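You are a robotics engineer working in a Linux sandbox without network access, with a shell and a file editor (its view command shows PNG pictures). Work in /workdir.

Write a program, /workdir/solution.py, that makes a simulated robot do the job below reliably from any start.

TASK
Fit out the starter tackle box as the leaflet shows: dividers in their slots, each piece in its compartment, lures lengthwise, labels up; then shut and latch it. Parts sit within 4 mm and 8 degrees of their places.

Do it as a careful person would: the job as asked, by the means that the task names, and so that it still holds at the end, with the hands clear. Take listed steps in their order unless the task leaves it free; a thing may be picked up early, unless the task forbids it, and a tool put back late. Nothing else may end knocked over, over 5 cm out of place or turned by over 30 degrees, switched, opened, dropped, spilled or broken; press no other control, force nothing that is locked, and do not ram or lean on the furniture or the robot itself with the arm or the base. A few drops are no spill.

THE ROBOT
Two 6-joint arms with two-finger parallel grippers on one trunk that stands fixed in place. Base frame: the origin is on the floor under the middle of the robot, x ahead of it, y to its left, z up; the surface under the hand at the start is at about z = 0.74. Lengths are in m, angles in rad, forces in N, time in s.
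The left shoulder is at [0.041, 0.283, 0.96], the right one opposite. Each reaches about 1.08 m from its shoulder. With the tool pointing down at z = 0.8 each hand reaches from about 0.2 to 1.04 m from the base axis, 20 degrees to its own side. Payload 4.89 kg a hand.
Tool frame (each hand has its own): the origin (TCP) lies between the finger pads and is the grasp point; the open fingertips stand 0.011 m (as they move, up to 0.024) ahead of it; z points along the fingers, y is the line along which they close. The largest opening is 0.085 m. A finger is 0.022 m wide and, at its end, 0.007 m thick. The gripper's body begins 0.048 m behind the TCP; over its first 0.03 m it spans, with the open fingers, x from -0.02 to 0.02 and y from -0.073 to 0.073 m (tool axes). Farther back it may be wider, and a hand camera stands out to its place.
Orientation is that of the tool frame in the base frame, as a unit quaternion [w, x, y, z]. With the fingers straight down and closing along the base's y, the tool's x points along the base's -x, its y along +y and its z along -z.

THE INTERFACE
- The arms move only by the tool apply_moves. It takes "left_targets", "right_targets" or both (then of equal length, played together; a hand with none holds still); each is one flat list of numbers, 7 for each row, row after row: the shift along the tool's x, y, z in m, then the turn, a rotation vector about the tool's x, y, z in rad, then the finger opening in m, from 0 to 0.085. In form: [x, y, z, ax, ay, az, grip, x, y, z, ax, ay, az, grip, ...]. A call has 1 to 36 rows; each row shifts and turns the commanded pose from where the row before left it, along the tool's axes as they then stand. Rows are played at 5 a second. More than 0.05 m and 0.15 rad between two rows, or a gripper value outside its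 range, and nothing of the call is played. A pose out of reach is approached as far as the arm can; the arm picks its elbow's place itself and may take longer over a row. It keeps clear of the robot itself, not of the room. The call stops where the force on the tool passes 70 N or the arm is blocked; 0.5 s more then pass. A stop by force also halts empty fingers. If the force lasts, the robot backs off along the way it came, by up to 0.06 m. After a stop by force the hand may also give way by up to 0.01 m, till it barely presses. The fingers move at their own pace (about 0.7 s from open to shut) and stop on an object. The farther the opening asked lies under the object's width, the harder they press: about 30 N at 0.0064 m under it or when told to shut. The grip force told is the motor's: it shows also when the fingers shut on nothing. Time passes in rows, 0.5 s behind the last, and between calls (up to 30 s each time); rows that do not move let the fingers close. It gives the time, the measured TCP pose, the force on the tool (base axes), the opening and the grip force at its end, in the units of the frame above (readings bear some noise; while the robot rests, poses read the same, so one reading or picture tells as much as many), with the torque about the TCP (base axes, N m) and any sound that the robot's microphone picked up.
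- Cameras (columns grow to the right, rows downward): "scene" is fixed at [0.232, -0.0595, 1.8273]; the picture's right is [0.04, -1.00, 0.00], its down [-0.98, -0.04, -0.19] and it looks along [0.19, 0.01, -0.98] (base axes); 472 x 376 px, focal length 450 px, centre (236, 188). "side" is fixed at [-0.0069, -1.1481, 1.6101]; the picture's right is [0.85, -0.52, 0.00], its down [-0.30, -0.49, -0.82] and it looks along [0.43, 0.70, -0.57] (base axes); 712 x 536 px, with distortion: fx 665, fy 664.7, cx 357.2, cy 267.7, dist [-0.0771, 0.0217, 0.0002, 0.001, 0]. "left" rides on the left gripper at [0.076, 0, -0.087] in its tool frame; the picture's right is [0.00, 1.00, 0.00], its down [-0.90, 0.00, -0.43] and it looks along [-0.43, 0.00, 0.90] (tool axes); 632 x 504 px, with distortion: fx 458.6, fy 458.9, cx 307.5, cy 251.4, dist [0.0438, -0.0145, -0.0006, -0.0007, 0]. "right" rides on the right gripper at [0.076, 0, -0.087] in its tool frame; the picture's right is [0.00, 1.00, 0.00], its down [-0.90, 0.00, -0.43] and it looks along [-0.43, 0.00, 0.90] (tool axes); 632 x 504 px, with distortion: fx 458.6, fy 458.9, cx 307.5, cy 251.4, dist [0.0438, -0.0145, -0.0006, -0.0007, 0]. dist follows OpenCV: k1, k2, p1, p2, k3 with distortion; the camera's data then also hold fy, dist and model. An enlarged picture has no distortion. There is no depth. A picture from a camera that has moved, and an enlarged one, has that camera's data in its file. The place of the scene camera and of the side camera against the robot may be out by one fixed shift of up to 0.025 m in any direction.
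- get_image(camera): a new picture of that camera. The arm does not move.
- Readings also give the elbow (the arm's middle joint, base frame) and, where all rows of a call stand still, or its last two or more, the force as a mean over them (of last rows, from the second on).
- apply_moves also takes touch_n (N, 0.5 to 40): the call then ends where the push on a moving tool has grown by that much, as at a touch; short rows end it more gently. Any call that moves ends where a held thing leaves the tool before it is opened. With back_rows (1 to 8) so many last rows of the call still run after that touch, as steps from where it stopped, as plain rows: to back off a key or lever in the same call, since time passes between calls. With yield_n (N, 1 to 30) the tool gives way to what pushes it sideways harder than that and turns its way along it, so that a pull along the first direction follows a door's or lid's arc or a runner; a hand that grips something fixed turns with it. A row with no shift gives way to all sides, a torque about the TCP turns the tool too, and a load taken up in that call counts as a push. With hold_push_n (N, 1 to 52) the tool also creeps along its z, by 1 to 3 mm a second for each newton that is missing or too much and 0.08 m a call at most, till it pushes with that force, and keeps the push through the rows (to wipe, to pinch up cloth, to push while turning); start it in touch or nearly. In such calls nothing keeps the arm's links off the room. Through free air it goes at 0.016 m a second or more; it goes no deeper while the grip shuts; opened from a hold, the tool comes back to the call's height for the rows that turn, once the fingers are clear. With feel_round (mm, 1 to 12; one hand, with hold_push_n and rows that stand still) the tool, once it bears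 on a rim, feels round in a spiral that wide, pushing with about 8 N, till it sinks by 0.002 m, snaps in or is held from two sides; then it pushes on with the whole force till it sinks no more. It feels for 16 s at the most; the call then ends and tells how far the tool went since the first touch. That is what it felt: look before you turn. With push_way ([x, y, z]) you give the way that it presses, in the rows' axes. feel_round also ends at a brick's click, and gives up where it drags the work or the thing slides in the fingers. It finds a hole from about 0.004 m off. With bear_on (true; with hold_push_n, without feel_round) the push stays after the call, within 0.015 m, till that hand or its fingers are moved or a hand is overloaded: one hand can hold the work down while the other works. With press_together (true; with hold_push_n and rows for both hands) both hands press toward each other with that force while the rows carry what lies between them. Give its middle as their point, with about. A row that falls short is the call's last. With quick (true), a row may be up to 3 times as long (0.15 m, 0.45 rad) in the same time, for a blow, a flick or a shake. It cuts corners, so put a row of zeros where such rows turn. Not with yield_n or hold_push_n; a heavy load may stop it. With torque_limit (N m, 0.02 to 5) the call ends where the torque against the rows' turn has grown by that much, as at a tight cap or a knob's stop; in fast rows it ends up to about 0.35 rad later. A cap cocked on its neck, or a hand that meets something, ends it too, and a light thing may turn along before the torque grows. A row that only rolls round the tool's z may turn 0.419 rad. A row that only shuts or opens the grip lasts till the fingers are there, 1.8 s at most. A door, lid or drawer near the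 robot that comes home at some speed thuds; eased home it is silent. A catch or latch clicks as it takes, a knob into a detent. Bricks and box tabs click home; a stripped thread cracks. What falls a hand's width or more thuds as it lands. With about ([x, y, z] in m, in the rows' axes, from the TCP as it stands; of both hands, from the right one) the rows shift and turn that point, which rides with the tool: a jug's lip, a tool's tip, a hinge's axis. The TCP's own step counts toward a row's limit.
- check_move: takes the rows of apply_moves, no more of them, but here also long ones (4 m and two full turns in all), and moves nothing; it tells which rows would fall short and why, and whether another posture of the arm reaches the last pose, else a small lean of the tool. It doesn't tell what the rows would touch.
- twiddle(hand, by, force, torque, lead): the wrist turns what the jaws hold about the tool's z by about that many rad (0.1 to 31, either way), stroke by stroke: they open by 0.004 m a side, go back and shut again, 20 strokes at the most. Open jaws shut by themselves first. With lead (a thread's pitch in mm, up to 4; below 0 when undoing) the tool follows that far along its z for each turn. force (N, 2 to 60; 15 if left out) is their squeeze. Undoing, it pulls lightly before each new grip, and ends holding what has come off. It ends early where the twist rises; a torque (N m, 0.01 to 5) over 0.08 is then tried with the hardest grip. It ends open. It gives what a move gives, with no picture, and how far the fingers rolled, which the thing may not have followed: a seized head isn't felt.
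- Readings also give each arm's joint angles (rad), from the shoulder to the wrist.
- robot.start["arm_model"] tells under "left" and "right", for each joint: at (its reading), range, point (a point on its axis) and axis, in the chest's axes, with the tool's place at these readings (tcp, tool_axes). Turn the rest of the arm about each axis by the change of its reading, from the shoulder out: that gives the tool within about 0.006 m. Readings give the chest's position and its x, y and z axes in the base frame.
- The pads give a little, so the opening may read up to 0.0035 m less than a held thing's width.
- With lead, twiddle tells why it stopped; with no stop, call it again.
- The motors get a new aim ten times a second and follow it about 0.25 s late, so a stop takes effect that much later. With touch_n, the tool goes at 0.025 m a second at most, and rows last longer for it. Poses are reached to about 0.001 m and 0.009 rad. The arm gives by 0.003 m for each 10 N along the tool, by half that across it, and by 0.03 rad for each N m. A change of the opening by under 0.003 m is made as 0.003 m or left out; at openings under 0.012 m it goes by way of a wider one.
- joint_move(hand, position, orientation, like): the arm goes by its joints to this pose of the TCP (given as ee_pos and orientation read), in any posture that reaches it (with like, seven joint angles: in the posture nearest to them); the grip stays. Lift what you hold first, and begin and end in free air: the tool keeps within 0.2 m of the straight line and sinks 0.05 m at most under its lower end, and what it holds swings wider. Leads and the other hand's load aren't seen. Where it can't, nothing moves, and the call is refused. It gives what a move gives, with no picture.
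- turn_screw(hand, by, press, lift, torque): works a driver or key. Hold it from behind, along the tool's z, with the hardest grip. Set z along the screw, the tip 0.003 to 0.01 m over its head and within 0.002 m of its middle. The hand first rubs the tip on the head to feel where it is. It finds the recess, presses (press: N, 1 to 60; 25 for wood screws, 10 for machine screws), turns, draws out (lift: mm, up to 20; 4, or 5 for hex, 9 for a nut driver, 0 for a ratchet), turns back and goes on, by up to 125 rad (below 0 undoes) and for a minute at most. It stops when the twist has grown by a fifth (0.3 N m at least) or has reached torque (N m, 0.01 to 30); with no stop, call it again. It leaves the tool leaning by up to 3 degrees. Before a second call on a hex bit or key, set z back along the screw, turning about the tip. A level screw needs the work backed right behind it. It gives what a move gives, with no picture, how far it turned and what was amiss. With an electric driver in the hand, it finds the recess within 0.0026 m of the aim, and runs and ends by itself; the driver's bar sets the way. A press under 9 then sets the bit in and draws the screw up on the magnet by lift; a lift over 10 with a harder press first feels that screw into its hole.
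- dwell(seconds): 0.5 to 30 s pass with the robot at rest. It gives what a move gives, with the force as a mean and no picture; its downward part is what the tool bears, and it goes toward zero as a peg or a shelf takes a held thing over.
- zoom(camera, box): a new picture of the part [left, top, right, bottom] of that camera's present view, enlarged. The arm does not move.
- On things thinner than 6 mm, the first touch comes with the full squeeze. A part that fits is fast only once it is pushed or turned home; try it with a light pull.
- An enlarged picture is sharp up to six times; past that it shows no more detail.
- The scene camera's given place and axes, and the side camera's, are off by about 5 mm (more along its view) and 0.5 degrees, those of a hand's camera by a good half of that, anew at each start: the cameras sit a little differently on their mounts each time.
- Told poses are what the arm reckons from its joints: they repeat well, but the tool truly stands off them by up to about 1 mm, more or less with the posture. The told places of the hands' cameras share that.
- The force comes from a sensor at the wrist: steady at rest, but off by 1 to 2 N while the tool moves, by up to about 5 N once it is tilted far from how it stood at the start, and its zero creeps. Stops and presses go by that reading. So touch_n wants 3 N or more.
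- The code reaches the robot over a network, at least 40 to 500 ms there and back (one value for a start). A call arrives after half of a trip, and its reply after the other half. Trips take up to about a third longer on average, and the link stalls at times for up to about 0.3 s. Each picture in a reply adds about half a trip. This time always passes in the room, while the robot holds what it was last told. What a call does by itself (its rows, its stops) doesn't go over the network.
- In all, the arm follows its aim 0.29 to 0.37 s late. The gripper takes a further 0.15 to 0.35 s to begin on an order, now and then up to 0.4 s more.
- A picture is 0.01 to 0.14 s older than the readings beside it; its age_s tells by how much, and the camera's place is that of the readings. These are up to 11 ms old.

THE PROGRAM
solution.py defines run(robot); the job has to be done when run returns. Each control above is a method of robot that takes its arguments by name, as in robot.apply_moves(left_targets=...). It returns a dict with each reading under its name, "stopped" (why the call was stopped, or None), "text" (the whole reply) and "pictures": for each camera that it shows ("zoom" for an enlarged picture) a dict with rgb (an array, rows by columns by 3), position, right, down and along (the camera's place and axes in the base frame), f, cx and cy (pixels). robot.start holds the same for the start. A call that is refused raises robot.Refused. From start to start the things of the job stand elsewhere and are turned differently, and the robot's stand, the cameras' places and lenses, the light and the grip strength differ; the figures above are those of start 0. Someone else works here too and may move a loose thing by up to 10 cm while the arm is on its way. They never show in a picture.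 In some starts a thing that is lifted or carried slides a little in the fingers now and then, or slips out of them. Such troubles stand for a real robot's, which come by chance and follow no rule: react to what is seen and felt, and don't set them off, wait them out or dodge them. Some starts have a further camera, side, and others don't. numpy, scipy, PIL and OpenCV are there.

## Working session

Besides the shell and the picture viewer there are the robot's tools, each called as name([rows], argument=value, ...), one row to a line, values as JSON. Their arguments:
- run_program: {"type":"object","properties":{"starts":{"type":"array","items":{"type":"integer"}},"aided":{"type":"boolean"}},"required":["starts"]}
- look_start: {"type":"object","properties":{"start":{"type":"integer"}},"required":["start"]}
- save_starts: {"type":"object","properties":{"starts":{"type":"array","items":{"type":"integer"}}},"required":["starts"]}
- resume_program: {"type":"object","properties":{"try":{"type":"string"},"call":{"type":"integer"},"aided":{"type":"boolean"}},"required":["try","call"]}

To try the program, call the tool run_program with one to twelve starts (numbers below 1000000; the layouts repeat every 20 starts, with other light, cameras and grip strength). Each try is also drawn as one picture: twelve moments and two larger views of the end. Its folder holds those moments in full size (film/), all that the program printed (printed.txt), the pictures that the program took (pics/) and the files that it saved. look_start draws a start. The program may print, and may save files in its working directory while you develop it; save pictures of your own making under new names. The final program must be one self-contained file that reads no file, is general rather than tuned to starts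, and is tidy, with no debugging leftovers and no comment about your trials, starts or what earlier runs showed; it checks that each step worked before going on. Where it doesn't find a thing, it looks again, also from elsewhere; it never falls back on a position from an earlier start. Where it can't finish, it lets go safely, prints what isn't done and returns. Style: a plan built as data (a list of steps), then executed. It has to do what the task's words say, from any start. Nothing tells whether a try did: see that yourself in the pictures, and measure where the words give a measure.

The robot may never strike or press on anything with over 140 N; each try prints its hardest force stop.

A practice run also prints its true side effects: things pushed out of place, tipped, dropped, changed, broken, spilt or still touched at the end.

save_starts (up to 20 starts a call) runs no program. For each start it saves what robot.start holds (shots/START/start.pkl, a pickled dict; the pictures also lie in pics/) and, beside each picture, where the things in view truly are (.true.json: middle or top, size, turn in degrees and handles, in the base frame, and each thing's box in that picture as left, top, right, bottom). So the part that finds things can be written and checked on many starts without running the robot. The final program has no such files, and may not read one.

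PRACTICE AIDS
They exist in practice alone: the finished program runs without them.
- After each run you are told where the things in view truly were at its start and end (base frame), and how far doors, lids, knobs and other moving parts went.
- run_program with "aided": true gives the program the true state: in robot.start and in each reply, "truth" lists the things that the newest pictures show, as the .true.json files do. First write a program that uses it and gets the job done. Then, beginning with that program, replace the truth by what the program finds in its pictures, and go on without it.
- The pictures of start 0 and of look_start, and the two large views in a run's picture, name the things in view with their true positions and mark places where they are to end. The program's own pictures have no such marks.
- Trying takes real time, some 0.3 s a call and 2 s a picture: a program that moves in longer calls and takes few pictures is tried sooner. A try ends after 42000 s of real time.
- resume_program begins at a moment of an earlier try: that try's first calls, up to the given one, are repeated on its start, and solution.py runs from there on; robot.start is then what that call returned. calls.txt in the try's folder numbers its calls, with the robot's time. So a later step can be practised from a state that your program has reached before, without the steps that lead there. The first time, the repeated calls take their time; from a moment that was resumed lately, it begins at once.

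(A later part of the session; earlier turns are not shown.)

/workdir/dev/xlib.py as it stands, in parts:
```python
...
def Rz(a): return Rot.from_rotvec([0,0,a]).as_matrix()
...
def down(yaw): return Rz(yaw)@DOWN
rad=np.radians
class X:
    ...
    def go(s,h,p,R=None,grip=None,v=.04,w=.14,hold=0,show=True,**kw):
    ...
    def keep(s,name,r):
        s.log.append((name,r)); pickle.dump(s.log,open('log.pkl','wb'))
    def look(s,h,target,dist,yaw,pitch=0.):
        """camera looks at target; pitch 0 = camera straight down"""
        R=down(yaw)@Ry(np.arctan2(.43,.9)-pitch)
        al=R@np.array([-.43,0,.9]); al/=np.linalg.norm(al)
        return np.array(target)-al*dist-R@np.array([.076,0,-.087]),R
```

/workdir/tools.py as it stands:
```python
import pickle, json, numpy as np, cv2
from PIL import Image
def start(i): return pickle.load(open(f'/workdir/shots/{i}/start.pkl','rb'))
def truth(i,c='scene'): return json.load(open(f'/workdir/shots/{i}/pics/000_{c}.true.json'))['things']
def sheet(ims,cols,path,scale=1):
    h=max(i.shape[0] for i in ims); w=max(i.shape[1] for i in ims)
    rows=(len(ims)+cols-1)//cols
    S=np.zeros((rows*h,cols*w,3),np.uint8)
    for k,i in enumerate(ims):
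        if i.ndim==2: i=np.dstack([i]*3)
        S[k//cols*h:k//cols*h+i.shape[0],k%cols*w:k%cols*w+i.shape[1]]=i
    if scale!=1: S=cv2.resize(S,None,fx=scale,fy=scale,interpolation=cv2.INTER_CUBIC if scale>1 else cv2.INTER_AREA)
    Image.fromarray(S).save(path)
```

View /workdir/runs/003_start0/pics/003_zoom.png

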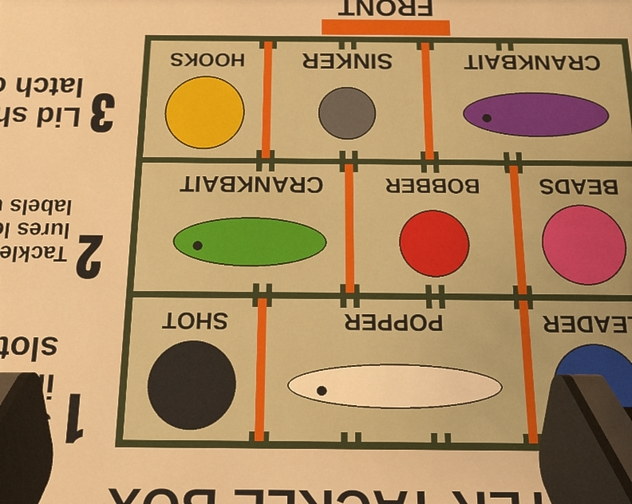

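View /workdir/runs/003_start0/pics/011_right.png

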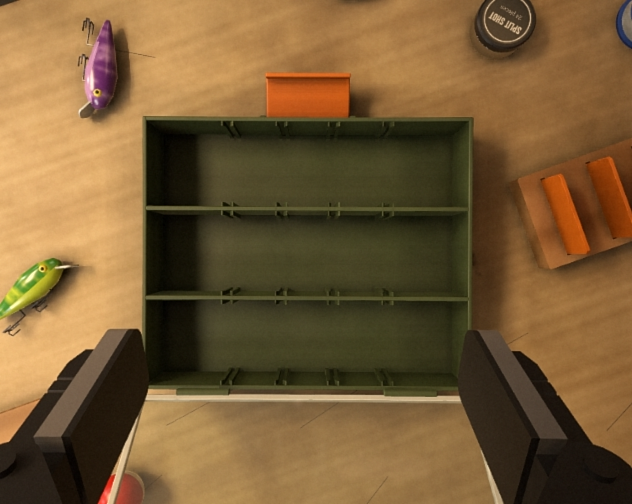

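View /workdir/runs/003_start0/pics/007_zoom.png

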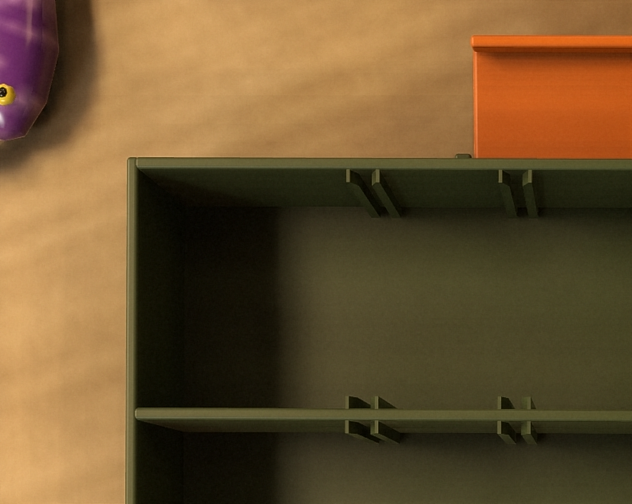

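```bash
cd /workdir; cat > dev/e1.py <<'E'
def proj(pic,P):
    d=np.array(P)-pic['position']; z=d@pic['along']
    return np.array([pic['cx']+pic['f']*(d@pic['right'])/z,pic['cy']+pic['f']*(d@pic['down'])/z])
def run(robot):
    x=X(robot)
    T={t['name']:t for t in robot.start['truth']}
    b=T['starter tackle box']; c=np.array(b['centre']); a=rad(b['yaw'])
    B=lambda u,v,z: np.array([c[0],c[1],.74])+Rz(a)@np.array([u,v,z])
    def zo(name,h,P,k):
        pic=x.pic; u=proj(pic,P); w,hh=316/k,252/k
        u=np.clip(u,[w,hh],[632-w,504-hh])
        x.keep(name,robot.zoom(camera=h,box=[int(u[0]-w),int(u[1]-hh),int(u[0]+w),int(u[1]+hh)]))
    def view(name,h,P,d,yaw,pitch=0):
        p,R=x.look(h,P,d,yaw,pitch)
        x.go(h,x.cmd[h][0]*[1,1,0]+[0,0,1.05])
        x.go(h,[p[0],p[1],1.05],R)
        x.go(h,p,R,hold=3)
        r=robot.get_image(camera=h); x.pic=r['pictures'][h]; x.keep(name,r)
    x.go('left',[.5,.45,1.05])
    view('top','right',B(0,-.02,.04),.24,a+np.pi/2)
    zo('ribs','right',B(0,-.03,.04),6)
    zo('ribs2','right',B(.018,-.03,.04),6)
    zo('latch','right',B(0,-.11,.02),4)
    zo('hinge','right',B(.06,.09,.04),4)
    view('front','right',B(0,-.03,.04),.27,a+np.pi/2,rad(40))
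    zo('f_ribs','right',B(.018,-.03,.03),6)
    zo('f_latch','right',B(0,-.11,.02),4)
    zo('f_hinge','right',B(.06,.09,.04),4)
    view('lid','right',B(0,.13,.14),.35,a+np.pi/2,rad(40))
    zo('lidtab','right',B(.0,.19,.2),3)
    view('side','right',B(0,0,.06),.42,a+np.pi,rad(55))
    zo('s_latch','right',B(0,-.11,.02),6)
    zo('s_hinge','right',B(0.11,.1,.04),6)
    zo('s_lid','right',B(0.05,.19,.2),4)
    for t in robot.start['truth']:
        if t['name'] in('crankbait','popper','bobber','cannonball sinker'):
            view(t['name'],'right',t['centre'],.33,0); zo(t['name']+'z','right',t['centre'],4)
    x.go('right',[.5,-.4,1.05],down(0))
    view('rack','left',[.53,.17,.78],.25,0)
    zo('rackz','left',[.53,.17,.78],4)
    view('rack2','left',[.53,.17,.78],.25,-np.pi/2,rad(40))
    zo('rack2z','left',[.53,.22,.76],4)
    for t in robot.start['truth']:
        if t['name'] in('leader spool','split shot tin','bead jar','hook tin'):
            view(t['name'],'left',t['centre'],.25,0,rad(25)); zo(t['name']+'z','left',t['centre'],4)
    print(robot.check_move(right_targets=[0,0,-.1,0,0,0,.08,-1,0,0,0,0,0,.08]))
E
cat dev/xlib.py dev/e1.py > solution.py
```

```text
(no output)
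```

run_program(starts=[0], aided=true)

```text
start 0: the program ran to its end; ended at 98 s after 85 calls; force stops 0; side effects: none; picture: runs/004_start0/film.png
truly, at the start (base frame, m): starter tackle box middle [0.495, -0.094, 0.76], turned -110.0 degrees; divider middle [0.53, 0.255, 0.762], turned -90.0 degrees; divider middle [0.53, 0.221, 0.762], turned -90.0 degrees; divider middle [0.53, 0.187, 0.762], turned -90.0 degrees; divider middle [0.53, 0.153, 0.762], turned -90.0 degrees; divider middle [0.53, 0.119, 0.762], turned -90.0 degrees; divider middle [0.53, 0.085, 0.762], turned -90.0 degrees; leader spool middle [0.417, 0.203, 0.749], turned 67.0 degrees; popper middle [0.588, -0.505, 0.749], turned 14.0 degrees; split shot tin middle [0.385, 0.097, 0.75], turned -139.0 degrees; bead jar middle [0.615, 0.186, 0.754], turned -73.0 degrees; bobber middle [0.614, -0.281, 0.756], turned -121.0 degrees; crankbait middle [0.452, -0.296, 0.748], turned 112.0 degrees; crankbait middle [0.313, -0.195, 0.748], turned -27.0 degrees; cannonball sinker middle [0.465, -0.431, 0.753], turned -106.0 degrees; hook tin middle [0.305, 0.007, 0.75], turned -106.0 degrees
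truly, at the end (base frame, m): starter tackle box middle [0.495, -0.094, 0.76], turned -110.0 degrees; divider middle [0.53, 0.255, 0.762], turned -90.0 degrees; divider middle [0.53, 0.221, 0.762], turned -90.0 degrees; divider middle [0.53, 0.187, 0.762], turned -90.0 degrees; divider middle [0.53, 0.153, 0.762], turned -90.0 degrees; divider middle [0.53, 0.119, 0.762], turned -90.0 degrees; divider middle [0.53, 0.085, 0.762], turned -90.0 degrees; leader spool middle [0.417, 0.203, 0.749], turned 67.0 degrees; popper middle [0.588, -0.505, 0.749], turned 14.0 degrees; split shot tin middle [0.385, 0.097, 0.75], turned -139.0 degrees; bead jar middle [0.615, 0.186, 0.754], turned -73.0 degrees; bobber middle [0.614, -0.281, 0.756], turned -121.0 degrees; crankbait middle [0.452, -0.296, 0.748], turned 112.0 degrees; crankbait middle [0.313, -0.195, 0.748], turned -27.0 degrees; cannonball sinker middle [0.465, -0.431, 0.753], turned -106.0 degrees; hook tin middle [0.305, 0.007, 0.75], turned -106.0 degrees
ear posture reaches the last pose from here)', 'right hand would fall short': 'row 2 (row 2: joint 3 at its end (1 is at the shoulder); short by 0.634 m and 0.0 rad; no clear posture reaches the last pose from here)', 'truth': [{'name': 'starter tackle box', 'centre': [0.495, -0.094, 0.76], 'size': [0.225, 0.186, 0.04], 'yaw': -110.0, 'tilt': 0, 'foot_top_z': [0.74, 0.78]}, {'name': 'divider', 'centre': [0.53, 0.255, 0.762], 'size': [0.002, 0.057, 0.035], 'yaw': -90.0, 'tilt': 0, 'foot_top_z': [0.745, 0.78]}, {'name': 'divider', 'centre': [0.53, 0.221, 0.762], 'size': [0.002, 0.057, 0.035], 'yaw': -90.0, 'tilt': 0, 'foot_top_z': [0.745, 0.78]}, {'name': 'divider', 'centre': [0.53, 0.187, 0.762], 'size': [0.002, 0.057, 0.035], 'yaw': -90.0, 'tilt': 0, 'foot_top_z':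 [0.745, 0.78]}, {'name': 'divider', 'centre': [0.53, 0.153, 0.762], 'size': [0.002, 0.057, 0.035], 'yaw': -90.0, 'tilt': 0, 'foot_top_z': [0.745, 0.78]}, {'name': 'divider', 'centre': [0.53, 0.119, 0.762], 'size': [0.002, 0.057, 0.035], 'yaw': -90.0, 'tilt': 0, 'foot_top_z': [0.745, 0.78]}, {'name': 'divider', 'centre': [0.53, 0.085, 0.762], 'size': [0.002, 0.057, 0.035], 'yaw': -90.0, 'tilt': 0, 'foot_top_z': [0.745, 0.78]}, {'name': 'leader spool', 'centre': [0.417, 0.203, 0.749], 'size': [0.044, 0.044, 0.018], 'yaw': 67.0, 'tilt': 0, 'foot_top_z': [0.74, 0.758]}, {'name': 'popper', 'centre': [0.588, -0.505, 0.749], 'size': [0.092, 0.026, 0.019], 'yaw': 14.0, 'tilt': 0, 'foot_top_z': [0.74, 0.759]}, {'name': 'split shot tin', 'centre': [0.385, 0.097, 0.75], 'size': [0.042, 0.042, 0.02], 'yaw': -139.0, 'tilt': 0, 'foot_top_z': [0.74, 0.76]}, {'name': 'bead jar', 'centre': [0.615, 0.186, 0.754], 'size': [0.042, 0.042, 0.029], 'yaw': -73.0, 'tilt': 0, 'foot_top_z': [0.74, 0.769]}, {'name': 'bobber', 'centre': [0.614, -0.281, 0.756], 'size': [0.031, 0.029, 0.031], 'yaw': -121.0, 'tilt': 0, 'foot_top_z': [0.74, 0.771]}, {'name': 'crankbait', 'centre': [0.452, -0.296, 0.748], 'size': [0.073, 0.028, 0.016], 'yaw': 112.0, 'tilt': 0, 'foot_top_z': [0.74, 0.756]}, {'name': 'crankbait', 'centre': [0.313, -0.195, 0.748], 'size': [0.073, 0.028, 0.016], 'yaw': -27.0, 'tilt': 0, 'foot_top_z': [0.74, 0.756]}, {'name': 'cannonball sinker', 'centre': [0.465, -0.431, 0.753], 'size': [0.026, 0.025, 0.026], 'yaw': -106.0, 'tilt': 0, 'foot_top_z': [0.74, 0.766]}, {'name': 'hook tin', 'centre': [0.305, 0.007, 0.75], 'size': [0.042, 0.042, 0.02], 'yaw': -106.0, 'tilt': 0, 'foot_top_z': [0.74, 0.76]}], 'pictures': {}}
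```

```bash
cd /workdir; cat >> tools.py <<'E'
def loadlog(run):
    import glob
    return pickle.load(open(glob.glob(f'/workdir/runs/{run}*/log.pkl')[0],'rb'))
def pics(run): return [(n,list(r['pictures'].values())[0],r) for n,r in loadlog(run) if r['pictures']]
E
python3 -c "
from tools import *
P=pics('004')
print([p[0] for p in P])
I=[p[1]['rgb'] for p in P]
sheet(I[:9],3,'v/a.png'); sheet(I[9:15],3,'v/b.png'); sheet([p[1]['rgb'] for p in P[15:] if p[0].endswith('z')],4,'v/c.png')
"
```

```text
['top', 'ribs', 'ribs2', 'latch', 'hinge', 'front', 'f_ribs', 'f_latch', 'f_hinge', 'lid', 'lidtab', 'side', 's_latch', 's_hinge', 's_lid', 'popper', 'popperz', 'bobber', 'bobberz', 'crankbait', 'crankbaitz', 'crankbait', 'crankbaitz', 'cannonball sinker', 'cannonball sinkerz', 'rack', 'rackz', 'rack2', 'rack2z', 'leader spool', 'leader spoolz', 'split shot tin', 'split shot tinz', 'bead jar', 'bead jarz', 'hook tin', 'hook tinz']
```

View /workdir/v/a.png

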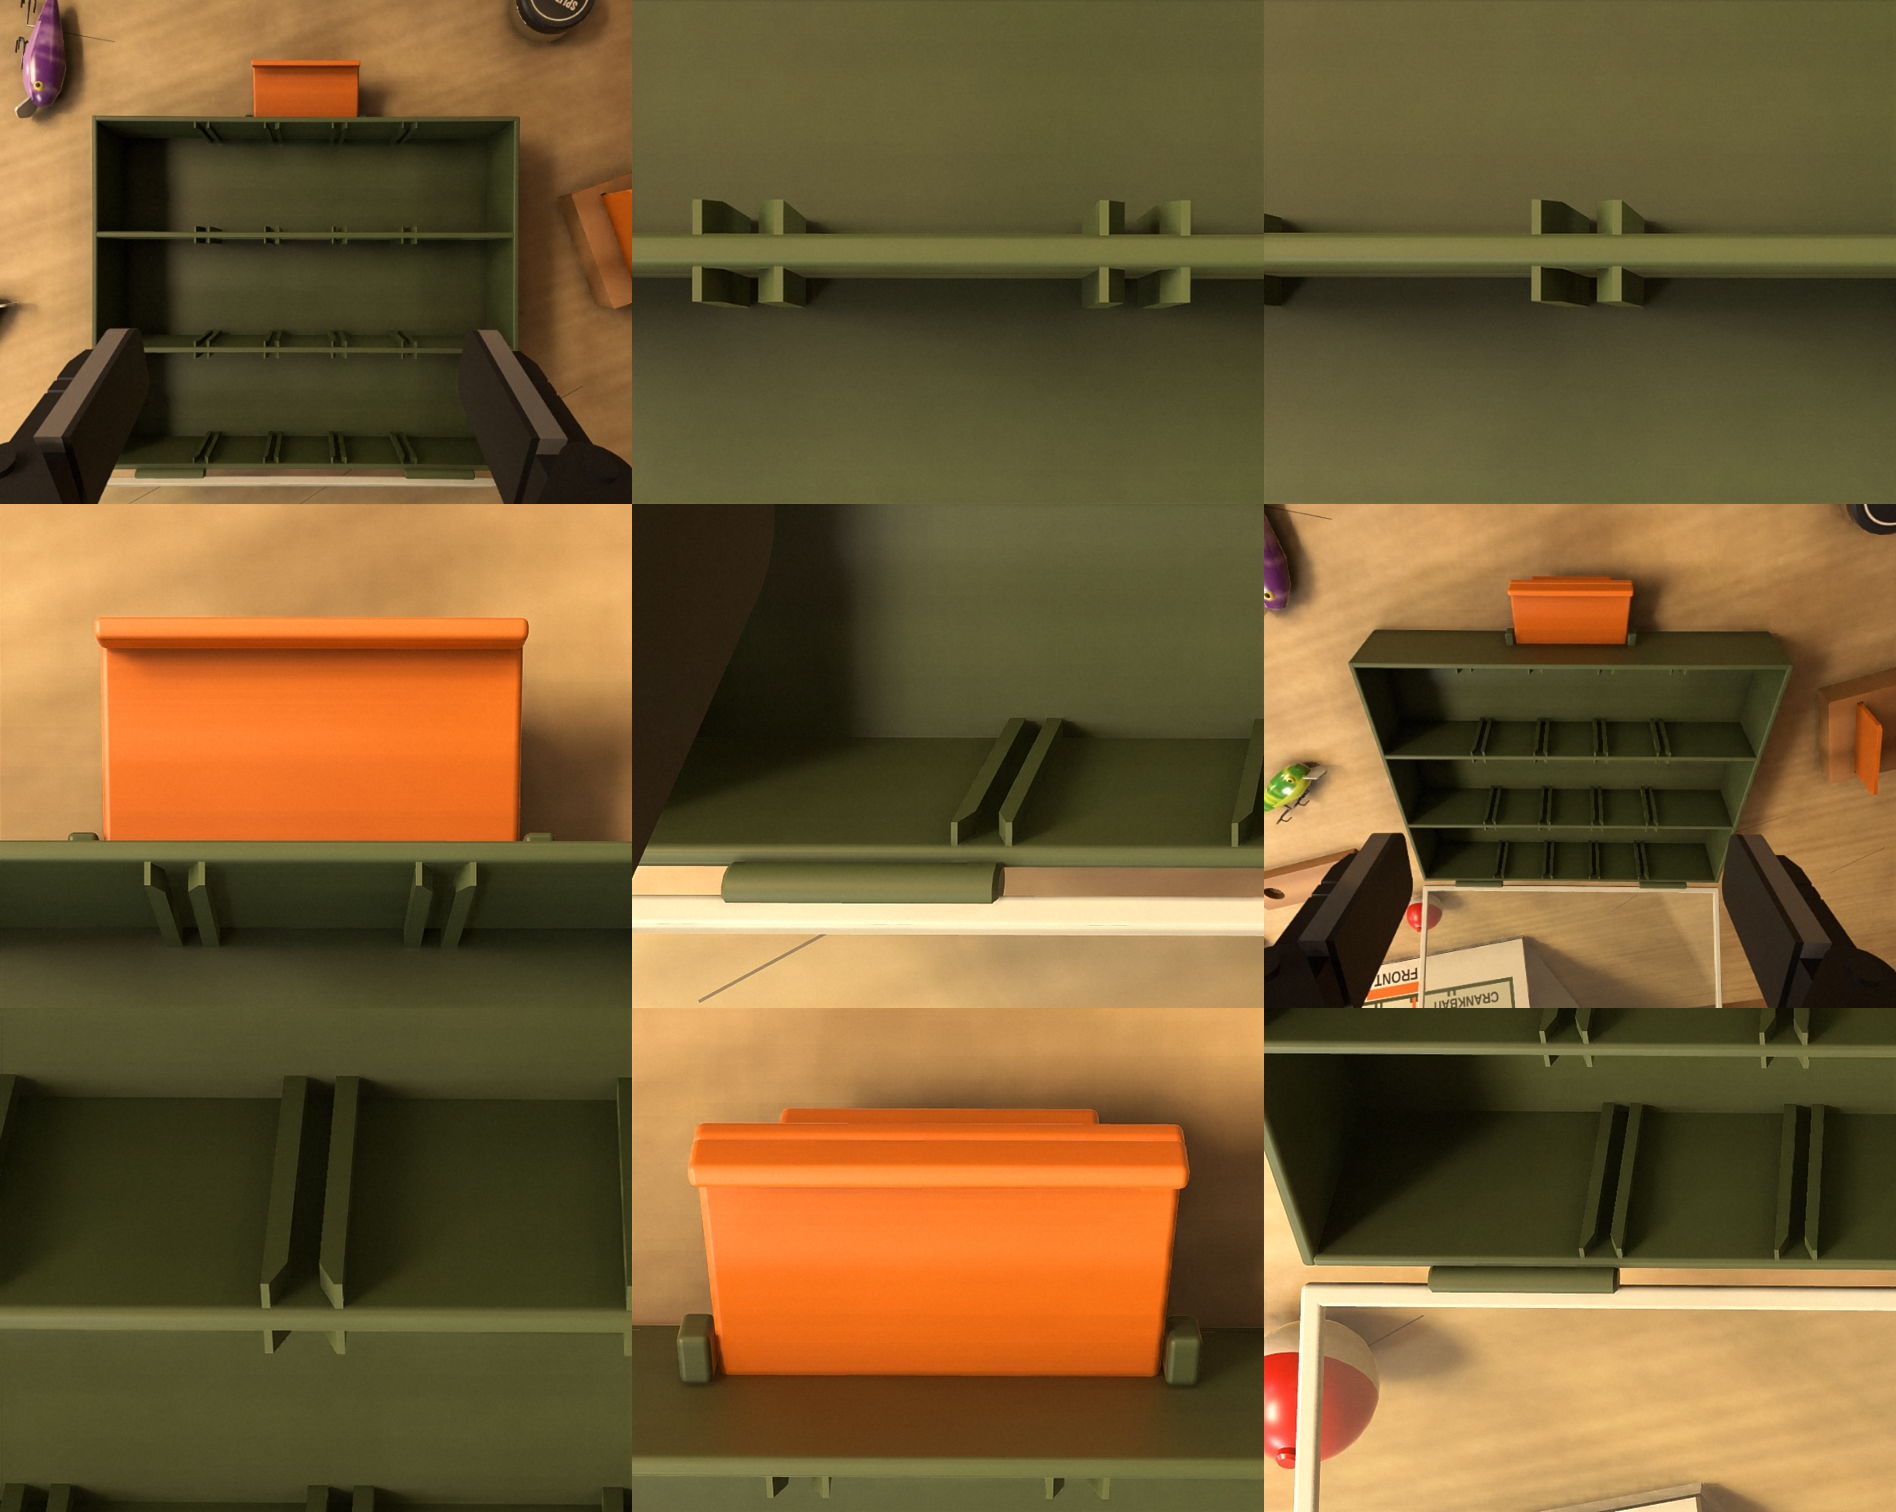

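View /workdir/v/b.png

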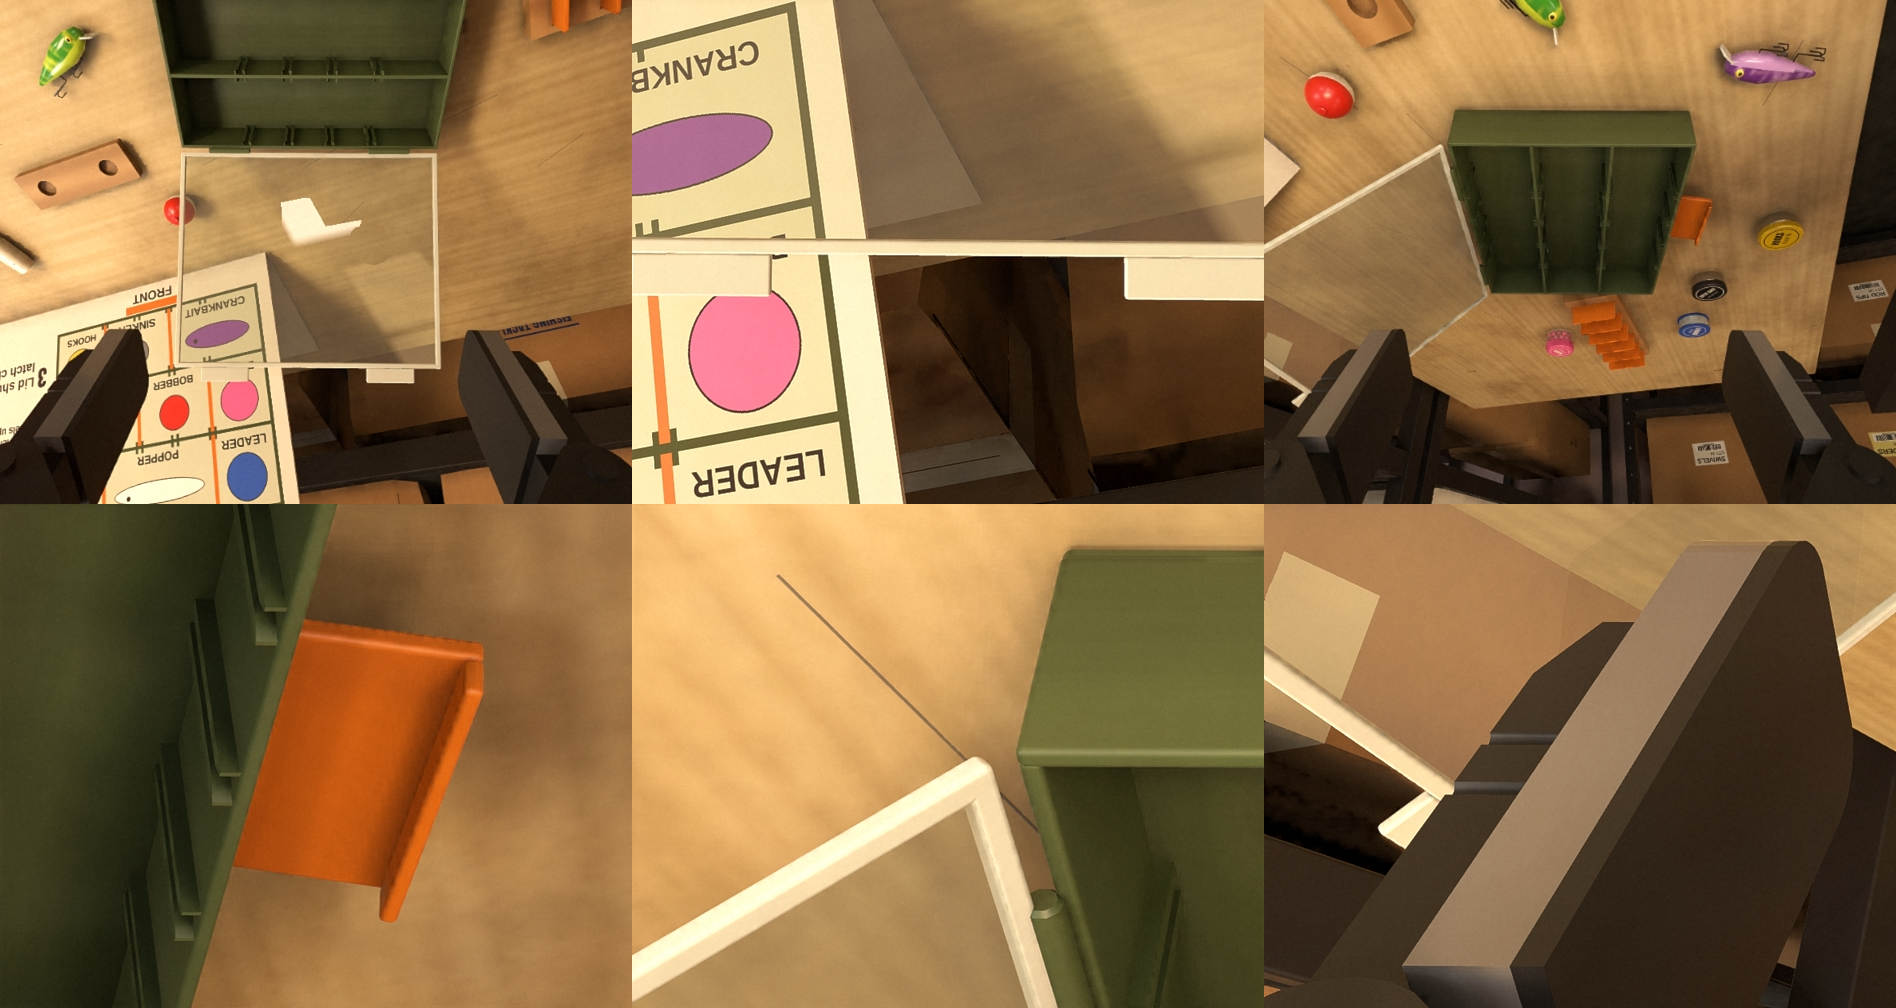

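View /workdir/v/c.png

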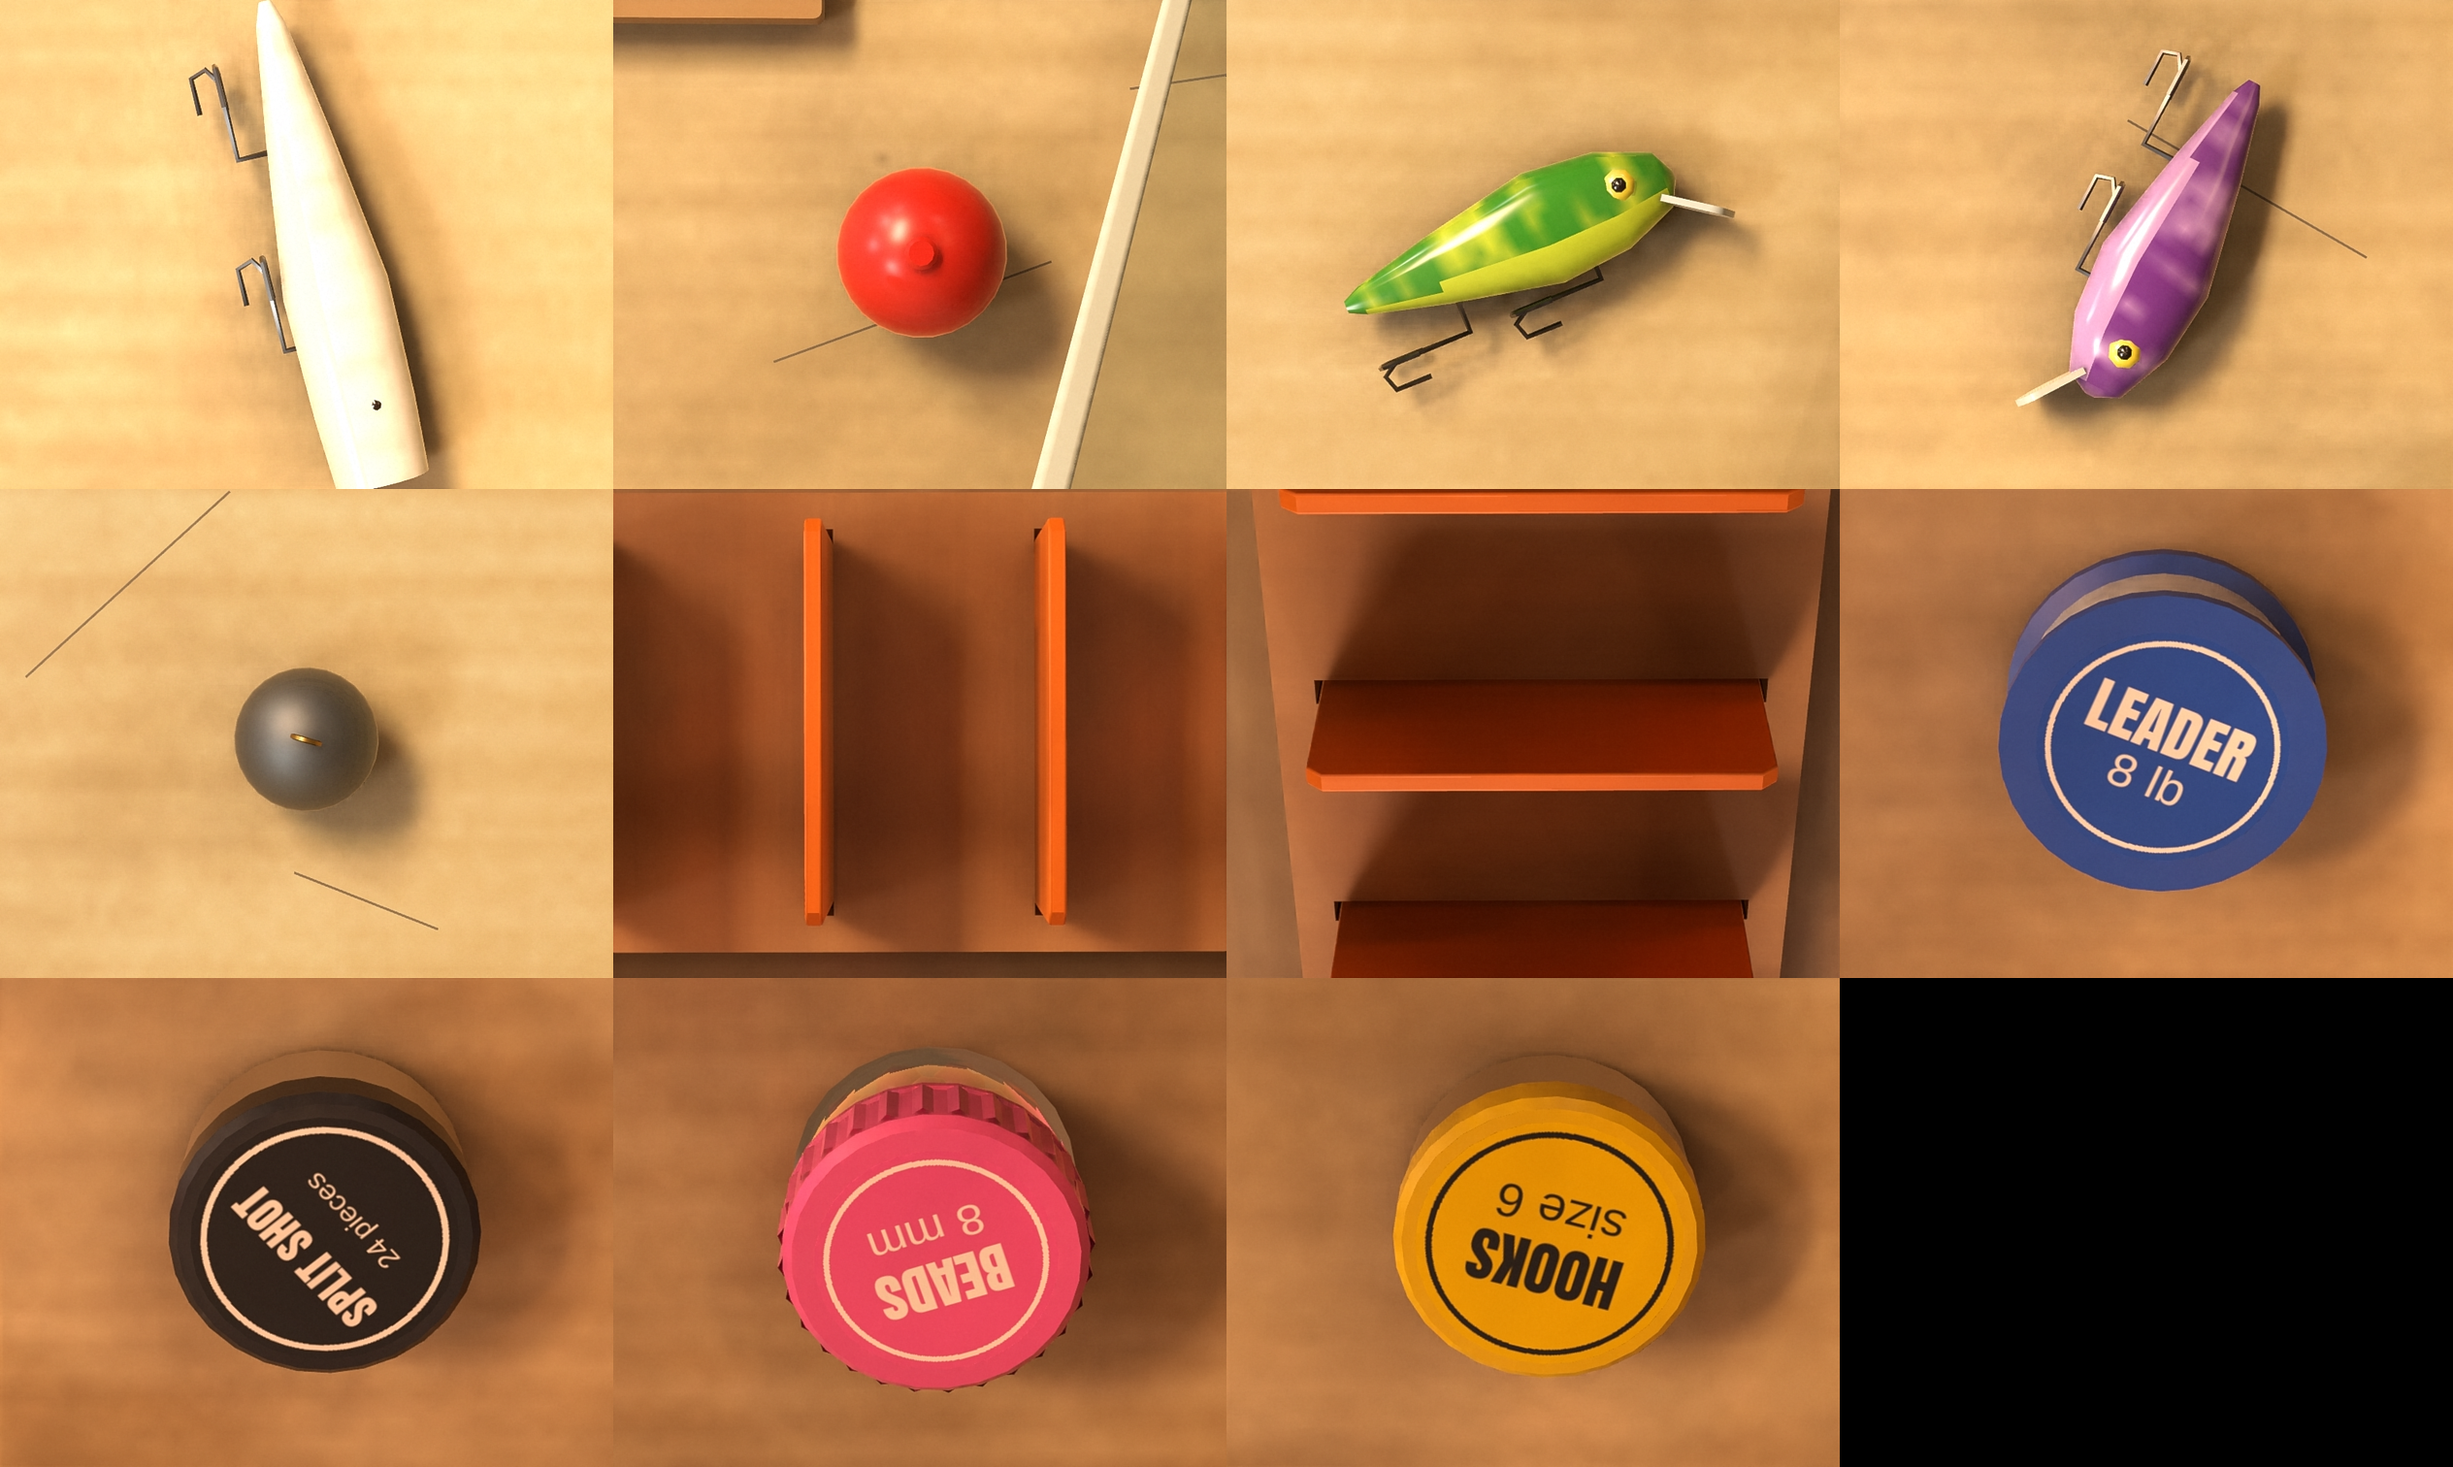

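```bash
cd /workdir; cat >> tools.py <<'E'
def Rz(a): return np.array([[np.cos(a),-np.sin(a),0],[np.sin(a),np.cos(a),0],[0,0,1]])
def ray(p,uv):
    if 'dist' in p and p['dist'] is not None:
        K=np.array([[p['f'],0,p['cx']],[0,p.get('fy',p['f']),p['cy']],[0,0,1]])
        x,y=cv2.undistortPoints(np.array([[uv]],float),K,np.array(p['dist']))[0,0]
    else: x,y=(uv[0]-p['cx'])/p['f'],(uv[1]-p['cy'])/p['f']
    d=p['along']+x*p['right']+y*p['down']; return d/np.linalg.norm(d)
def onz(p,uv,z):
    d=ray(p,uv); return p['position']+d*(z-p['position'][2])/d[2]
def tri(*obs):
    A=np.zeros((3,3));b=np.zeros(3)
    for p,uv in obs:
        d=ray(p,uv); M=np.eye(3)-np.outer(d,d); A+=M; b+=M@p['position']
    return np.linalg.solve(A,b)
E
python3 -c "
from tools import *
np.set_printoptions(precision=1,suppress=True)
P={n:p for n,p,r in pics('004')}
print({k:v for k,v in P['ribs'].items() if k!='rgb'})
print({k:v for k,v in P['top'].items() if k!='rgb'})
b=lambda X: 1000*Rz(np.radians(110))@(X-[.495,-.094,.74])
for uv in [(93,117),(519,117)]: print('corner',b(onz(P['top'],uv,.78)))
for uv in [(60,200),(70,200),(142,200),(152,200),(467,200),(478,200),(548,200),(558,200),(300,234),(300,266),(65,301)]: print('rib',uv,b(onz(P['ribs'],uv,.78)))
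for uv in [(196,236),(209,236),(265,236),(279,236),(334,236),(347,236),(404,236),(417,236),(300,349),(300,119),(300,466),(95,236),(516,236)]: print('top',uv,b(onz(P['top'],uv,.78)))
for uv in [(300,337),(300,357),(148,360),(148,381)]: print('latch pic',uv,b(onz(P['latch'],uv,.78)))
print('latch lip corner',b(tri((P['latch'],(96,115)),(P['f_latch'],(58,165)),(P['s_latch'],(482,185)))), b(tri((P['latch'],(528,115)),(P['f_latch'],(556,165)),(P['s_latch'],(392,416)))))
print('latch lip inner',b(tri((P['latch'],(96,128)),(P['f_latch'],(60,178)),(P['s_latch'],(470,187)))))
print('latch bottom corner',b(tri((P['f_latch'],(66,117)),(P['s_latch'],(483,142)))))
print('latch knuckle',b(tri((P['latch'],(84,331)),(P['f_latch'],(62,345)))))
print('hinge end',b(tri((P['hinge'],(95,380)),(P['f_hinge'],(166,270)),(P['s_hinge'],(413,400)))))
print('lid corner hinge side',b(tri((P['f_hinge'],(40,279)),(P['s_hinge'],(350,258)),(P['lid'],(182,154)))))
print('lid free corner',b(tri((P['lid'],(179,366)),(start(0)['pictures']['right'],(222,216)))), b(tri((P['lid'],(439,368)),(start(0)['pictures']['right'],(631,353)))))
print('tab',[b(tri((P['lid'],a),(start(0)['pictures']['right'],c))) for a,c in [((202,380),(261,257)),((248,381),(340,283)),((367,382),(526,344)),((413,383),(596,365))]])
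print('floor',b(tri((P['hinge'],(415,214)),(P['f_hinge'],(340,96)))))
print('rack',tri((P['rack'],(307,251)),(P['rack2'],(307,251))))
sheet([P['rack']['rgb'],P['rack2']['rgb']],2,'v/a.png')
"
```

```text
{'position': array([ 0.5, -0.1,  1. ]), 'right': array([ 0.3,  0.9, -0. ]), 'down': array([ 0.9, -0.3, -0. ]), 'along': array([-0., -0., -1.]), 'f': 2757.7, 'cx': 321.7, 'cy': 350.4, 'age_s': 0.047}
{'position': array([ 0.5, -0.1,  1. ]), 'right': array([ 0.3,  0.9, -0. ]), 'down': array([ 0.9, -0.3, -0. ]), 'along': array([-0., -0., -1.]), 'f': 458.6, 'cx': 307.5, 'cy': 251.4, 'fy': 458.9, 'dist': array([ 0., -0., -0., -0.,  0.]), 'model': 'radial', 'age_s': 0.048}
corner [110.4 -90.9  40. ]
corner [-109.4  -91.    40. ]
rib (60, 200) [ 22.5 -34.7  40. ]
rib (70, 200) [ 21.7 -34.7  40. ]
rib (142, 200) [ 15.4 -34.7  40. ]
rib (152, 200) [ 14.5 -34.7  40. ]
rib (467, 200) [-12.8 -34.7  40. ]
rib (478, 200) [-13.8 -34.7  40. ]
rib (548, 200) [-19.9 -34.7  40. ]
rib (558, 200) [-20.7 -34.7  40. ]
rib (300, 234) [  1.7 -31.8  40. ]
rib (300, 266) [  1.7 -29.   40. ]
rib (65, 301) [ 22.1 -26.   40. ]
top (196, 236) [ 57.8 -29.6  40. ]
top (209, 236) [ 51.1 -29.6  40. ]
top (265, 236) [ 22.  -29.7  40. ]
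top (279, 236) [ 14.7 -29.7  40. ]
top (334, 236) [-14.1 -29.7  40. ]
top (347, 236) [-20.8 -29.7  40. ]
top (404, 236) [-50.5 -29.7  40. ]
top (417, 236) [-57.3 -29.7  40. ]
top (300, 349) [ 3.7 29.2 40. ]
top (300, 119) [  3.7 -90.5  40. ]
top (300, 466) [ 3.6 89.5 40. ]
top (95, 236) [109.7 -29.6  40. ]
top (516, 236) [-108.3  -29.6   40. ]
latch pic (300, 337) [  2.1 -91.6  40. ]
latch pic (300, 357) [  2.1 -89.   40. ]
latch pic (148, 360) [ 21.9 -88.6  40. ]
latch pic (148, 381) [ 21.9 -85.9  40. ]
latch lip corner [  30.1 -125.1   31.4] [ -28.3 -125.    31.5]
latch lip inner [  30.  -123.4   31.5]
latch bottom corner [  30.1 -127.8   23.1]
latch knuckle [ 32.9 -97.8  21.9]
hinge end [87.4 91.7 42.3]
lid corner hinge side [111.6  95.6  42.6]
lid free corner [110.6 228.3 170.3] [-110.3  228.3  171.4]
tab [array([ 89.4, 237.4, 178.5]), array([ 50.4, 237. , 179.7]), array([-49.9, 237.8, 179.5]), array([-88.1, 236.2, 181.1])]
floor [56.3 85.   5. ]
rack [0.5 0.2 0.8]
```

View /workdir/v/a.png

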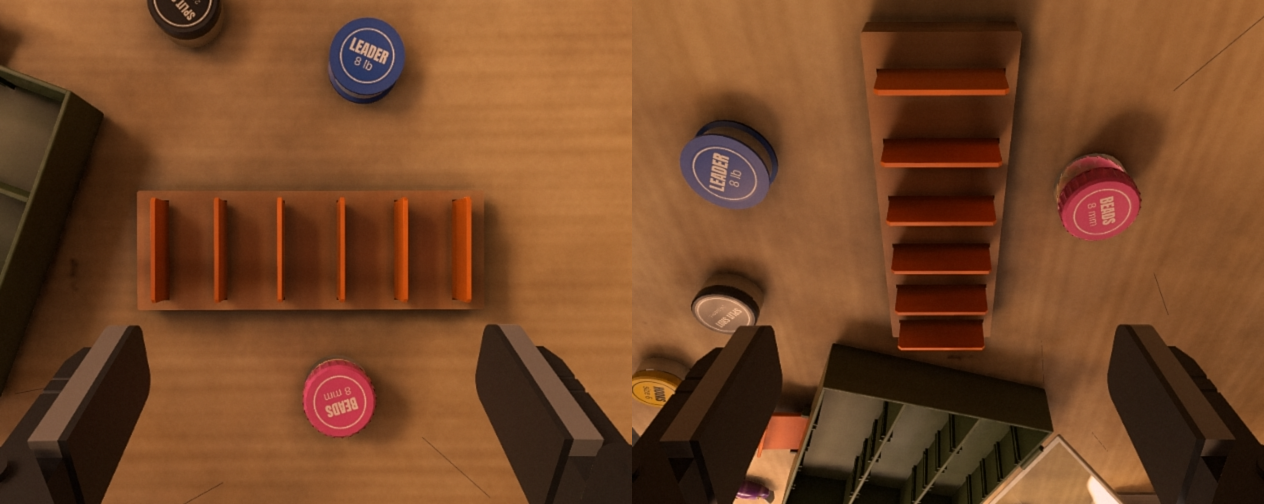

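```bash
cd /workdir; cat > dev/e1.py <<'E'
def run(robot):
    x=X(robot)
    T={t['name']:t for t in robot.start['truth']}
    b=T['starter tackle box']; c=np.array(b['centre']); a=rad(b['yaw'])
    B=lambda u,v,z: np.array([c[0],c[1],.74])+Rz(a)@np.array([u,v,z])
    def shot(n,cam): 
        r=robot.get_image(camera=cam); x.keep(n,r); return r
    x.go('right',[.5,-.45,1.05])
    # divider
    R=down(0)
    x.go('left',[.53,.255,.86],R,grip=.02)
    shot('pre','left')
    x.go('left',[.53,.255,.789],v=.02,touch_n=8)
    x.go('left',[.53,.255,.789],grip=0,hold=3)
    shot('grip','left')
    x.go('left',[.53,.255,.80],v=.005)
    x.go('left',[.53,.255,.87])
    shot('held','left')
    R=down(a+np.pi/2)
    x.go('left',B(-.054,.06,.13),R)
    x.go('left',B(-.054,.06,.09),R,hold=2)
    shot('over','left')
    for z in (.083,.078,.07,.06,.053,.05,.048,.046,.044):
        r=x.go('left',B(-.054,.06,z),v=.004,hold=2,touch_n=15)
        if r['stopped']: break
    shot('in','left')
    x.go('left',x.cmd['left'][0],grip=.02,hold=3)
    x.go('left',B(-.054,.06,.13))
    r=shot('out','left'); print([t for t in r['truth'] if t['name'] in('divider','starter tackle box')])
    x.go('left',[.5,.4,1.05],down(0))
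    # lid
    L=.187
    def edge(deg): return .094-L*np.cos(rad(deg)), .042+L*np.sin(rad(deg))
    R=down(a)
    v,z=edge(136)
    x.go('right',B(0,v-.02,.30),R,grip=.05)
    x.go('right',B(0,v-.02,z+.0),v=.02,touch_n=6)
    for deg in range(130,60,-5):
        v,z=edge(deg)
        r=x.go('right',B(0,v-.025,z+.0),v=.01,hold=2)
        if deg in(115,100,90,75):
            x.go('right',B(0,v-.025,z),grip=.08,hold=5); x.keep('lid%d'%deg,robot.zoom(camera='side',box=[240,130,480,340])); x.go('right',B(0,v-.025,z),grip=.05,hold=3)
    x.go('right',B(0,v-.025,z+.1))
E
cat dev/xlib.py dev/e1.py > solution.py
```

```text
(no output)
```

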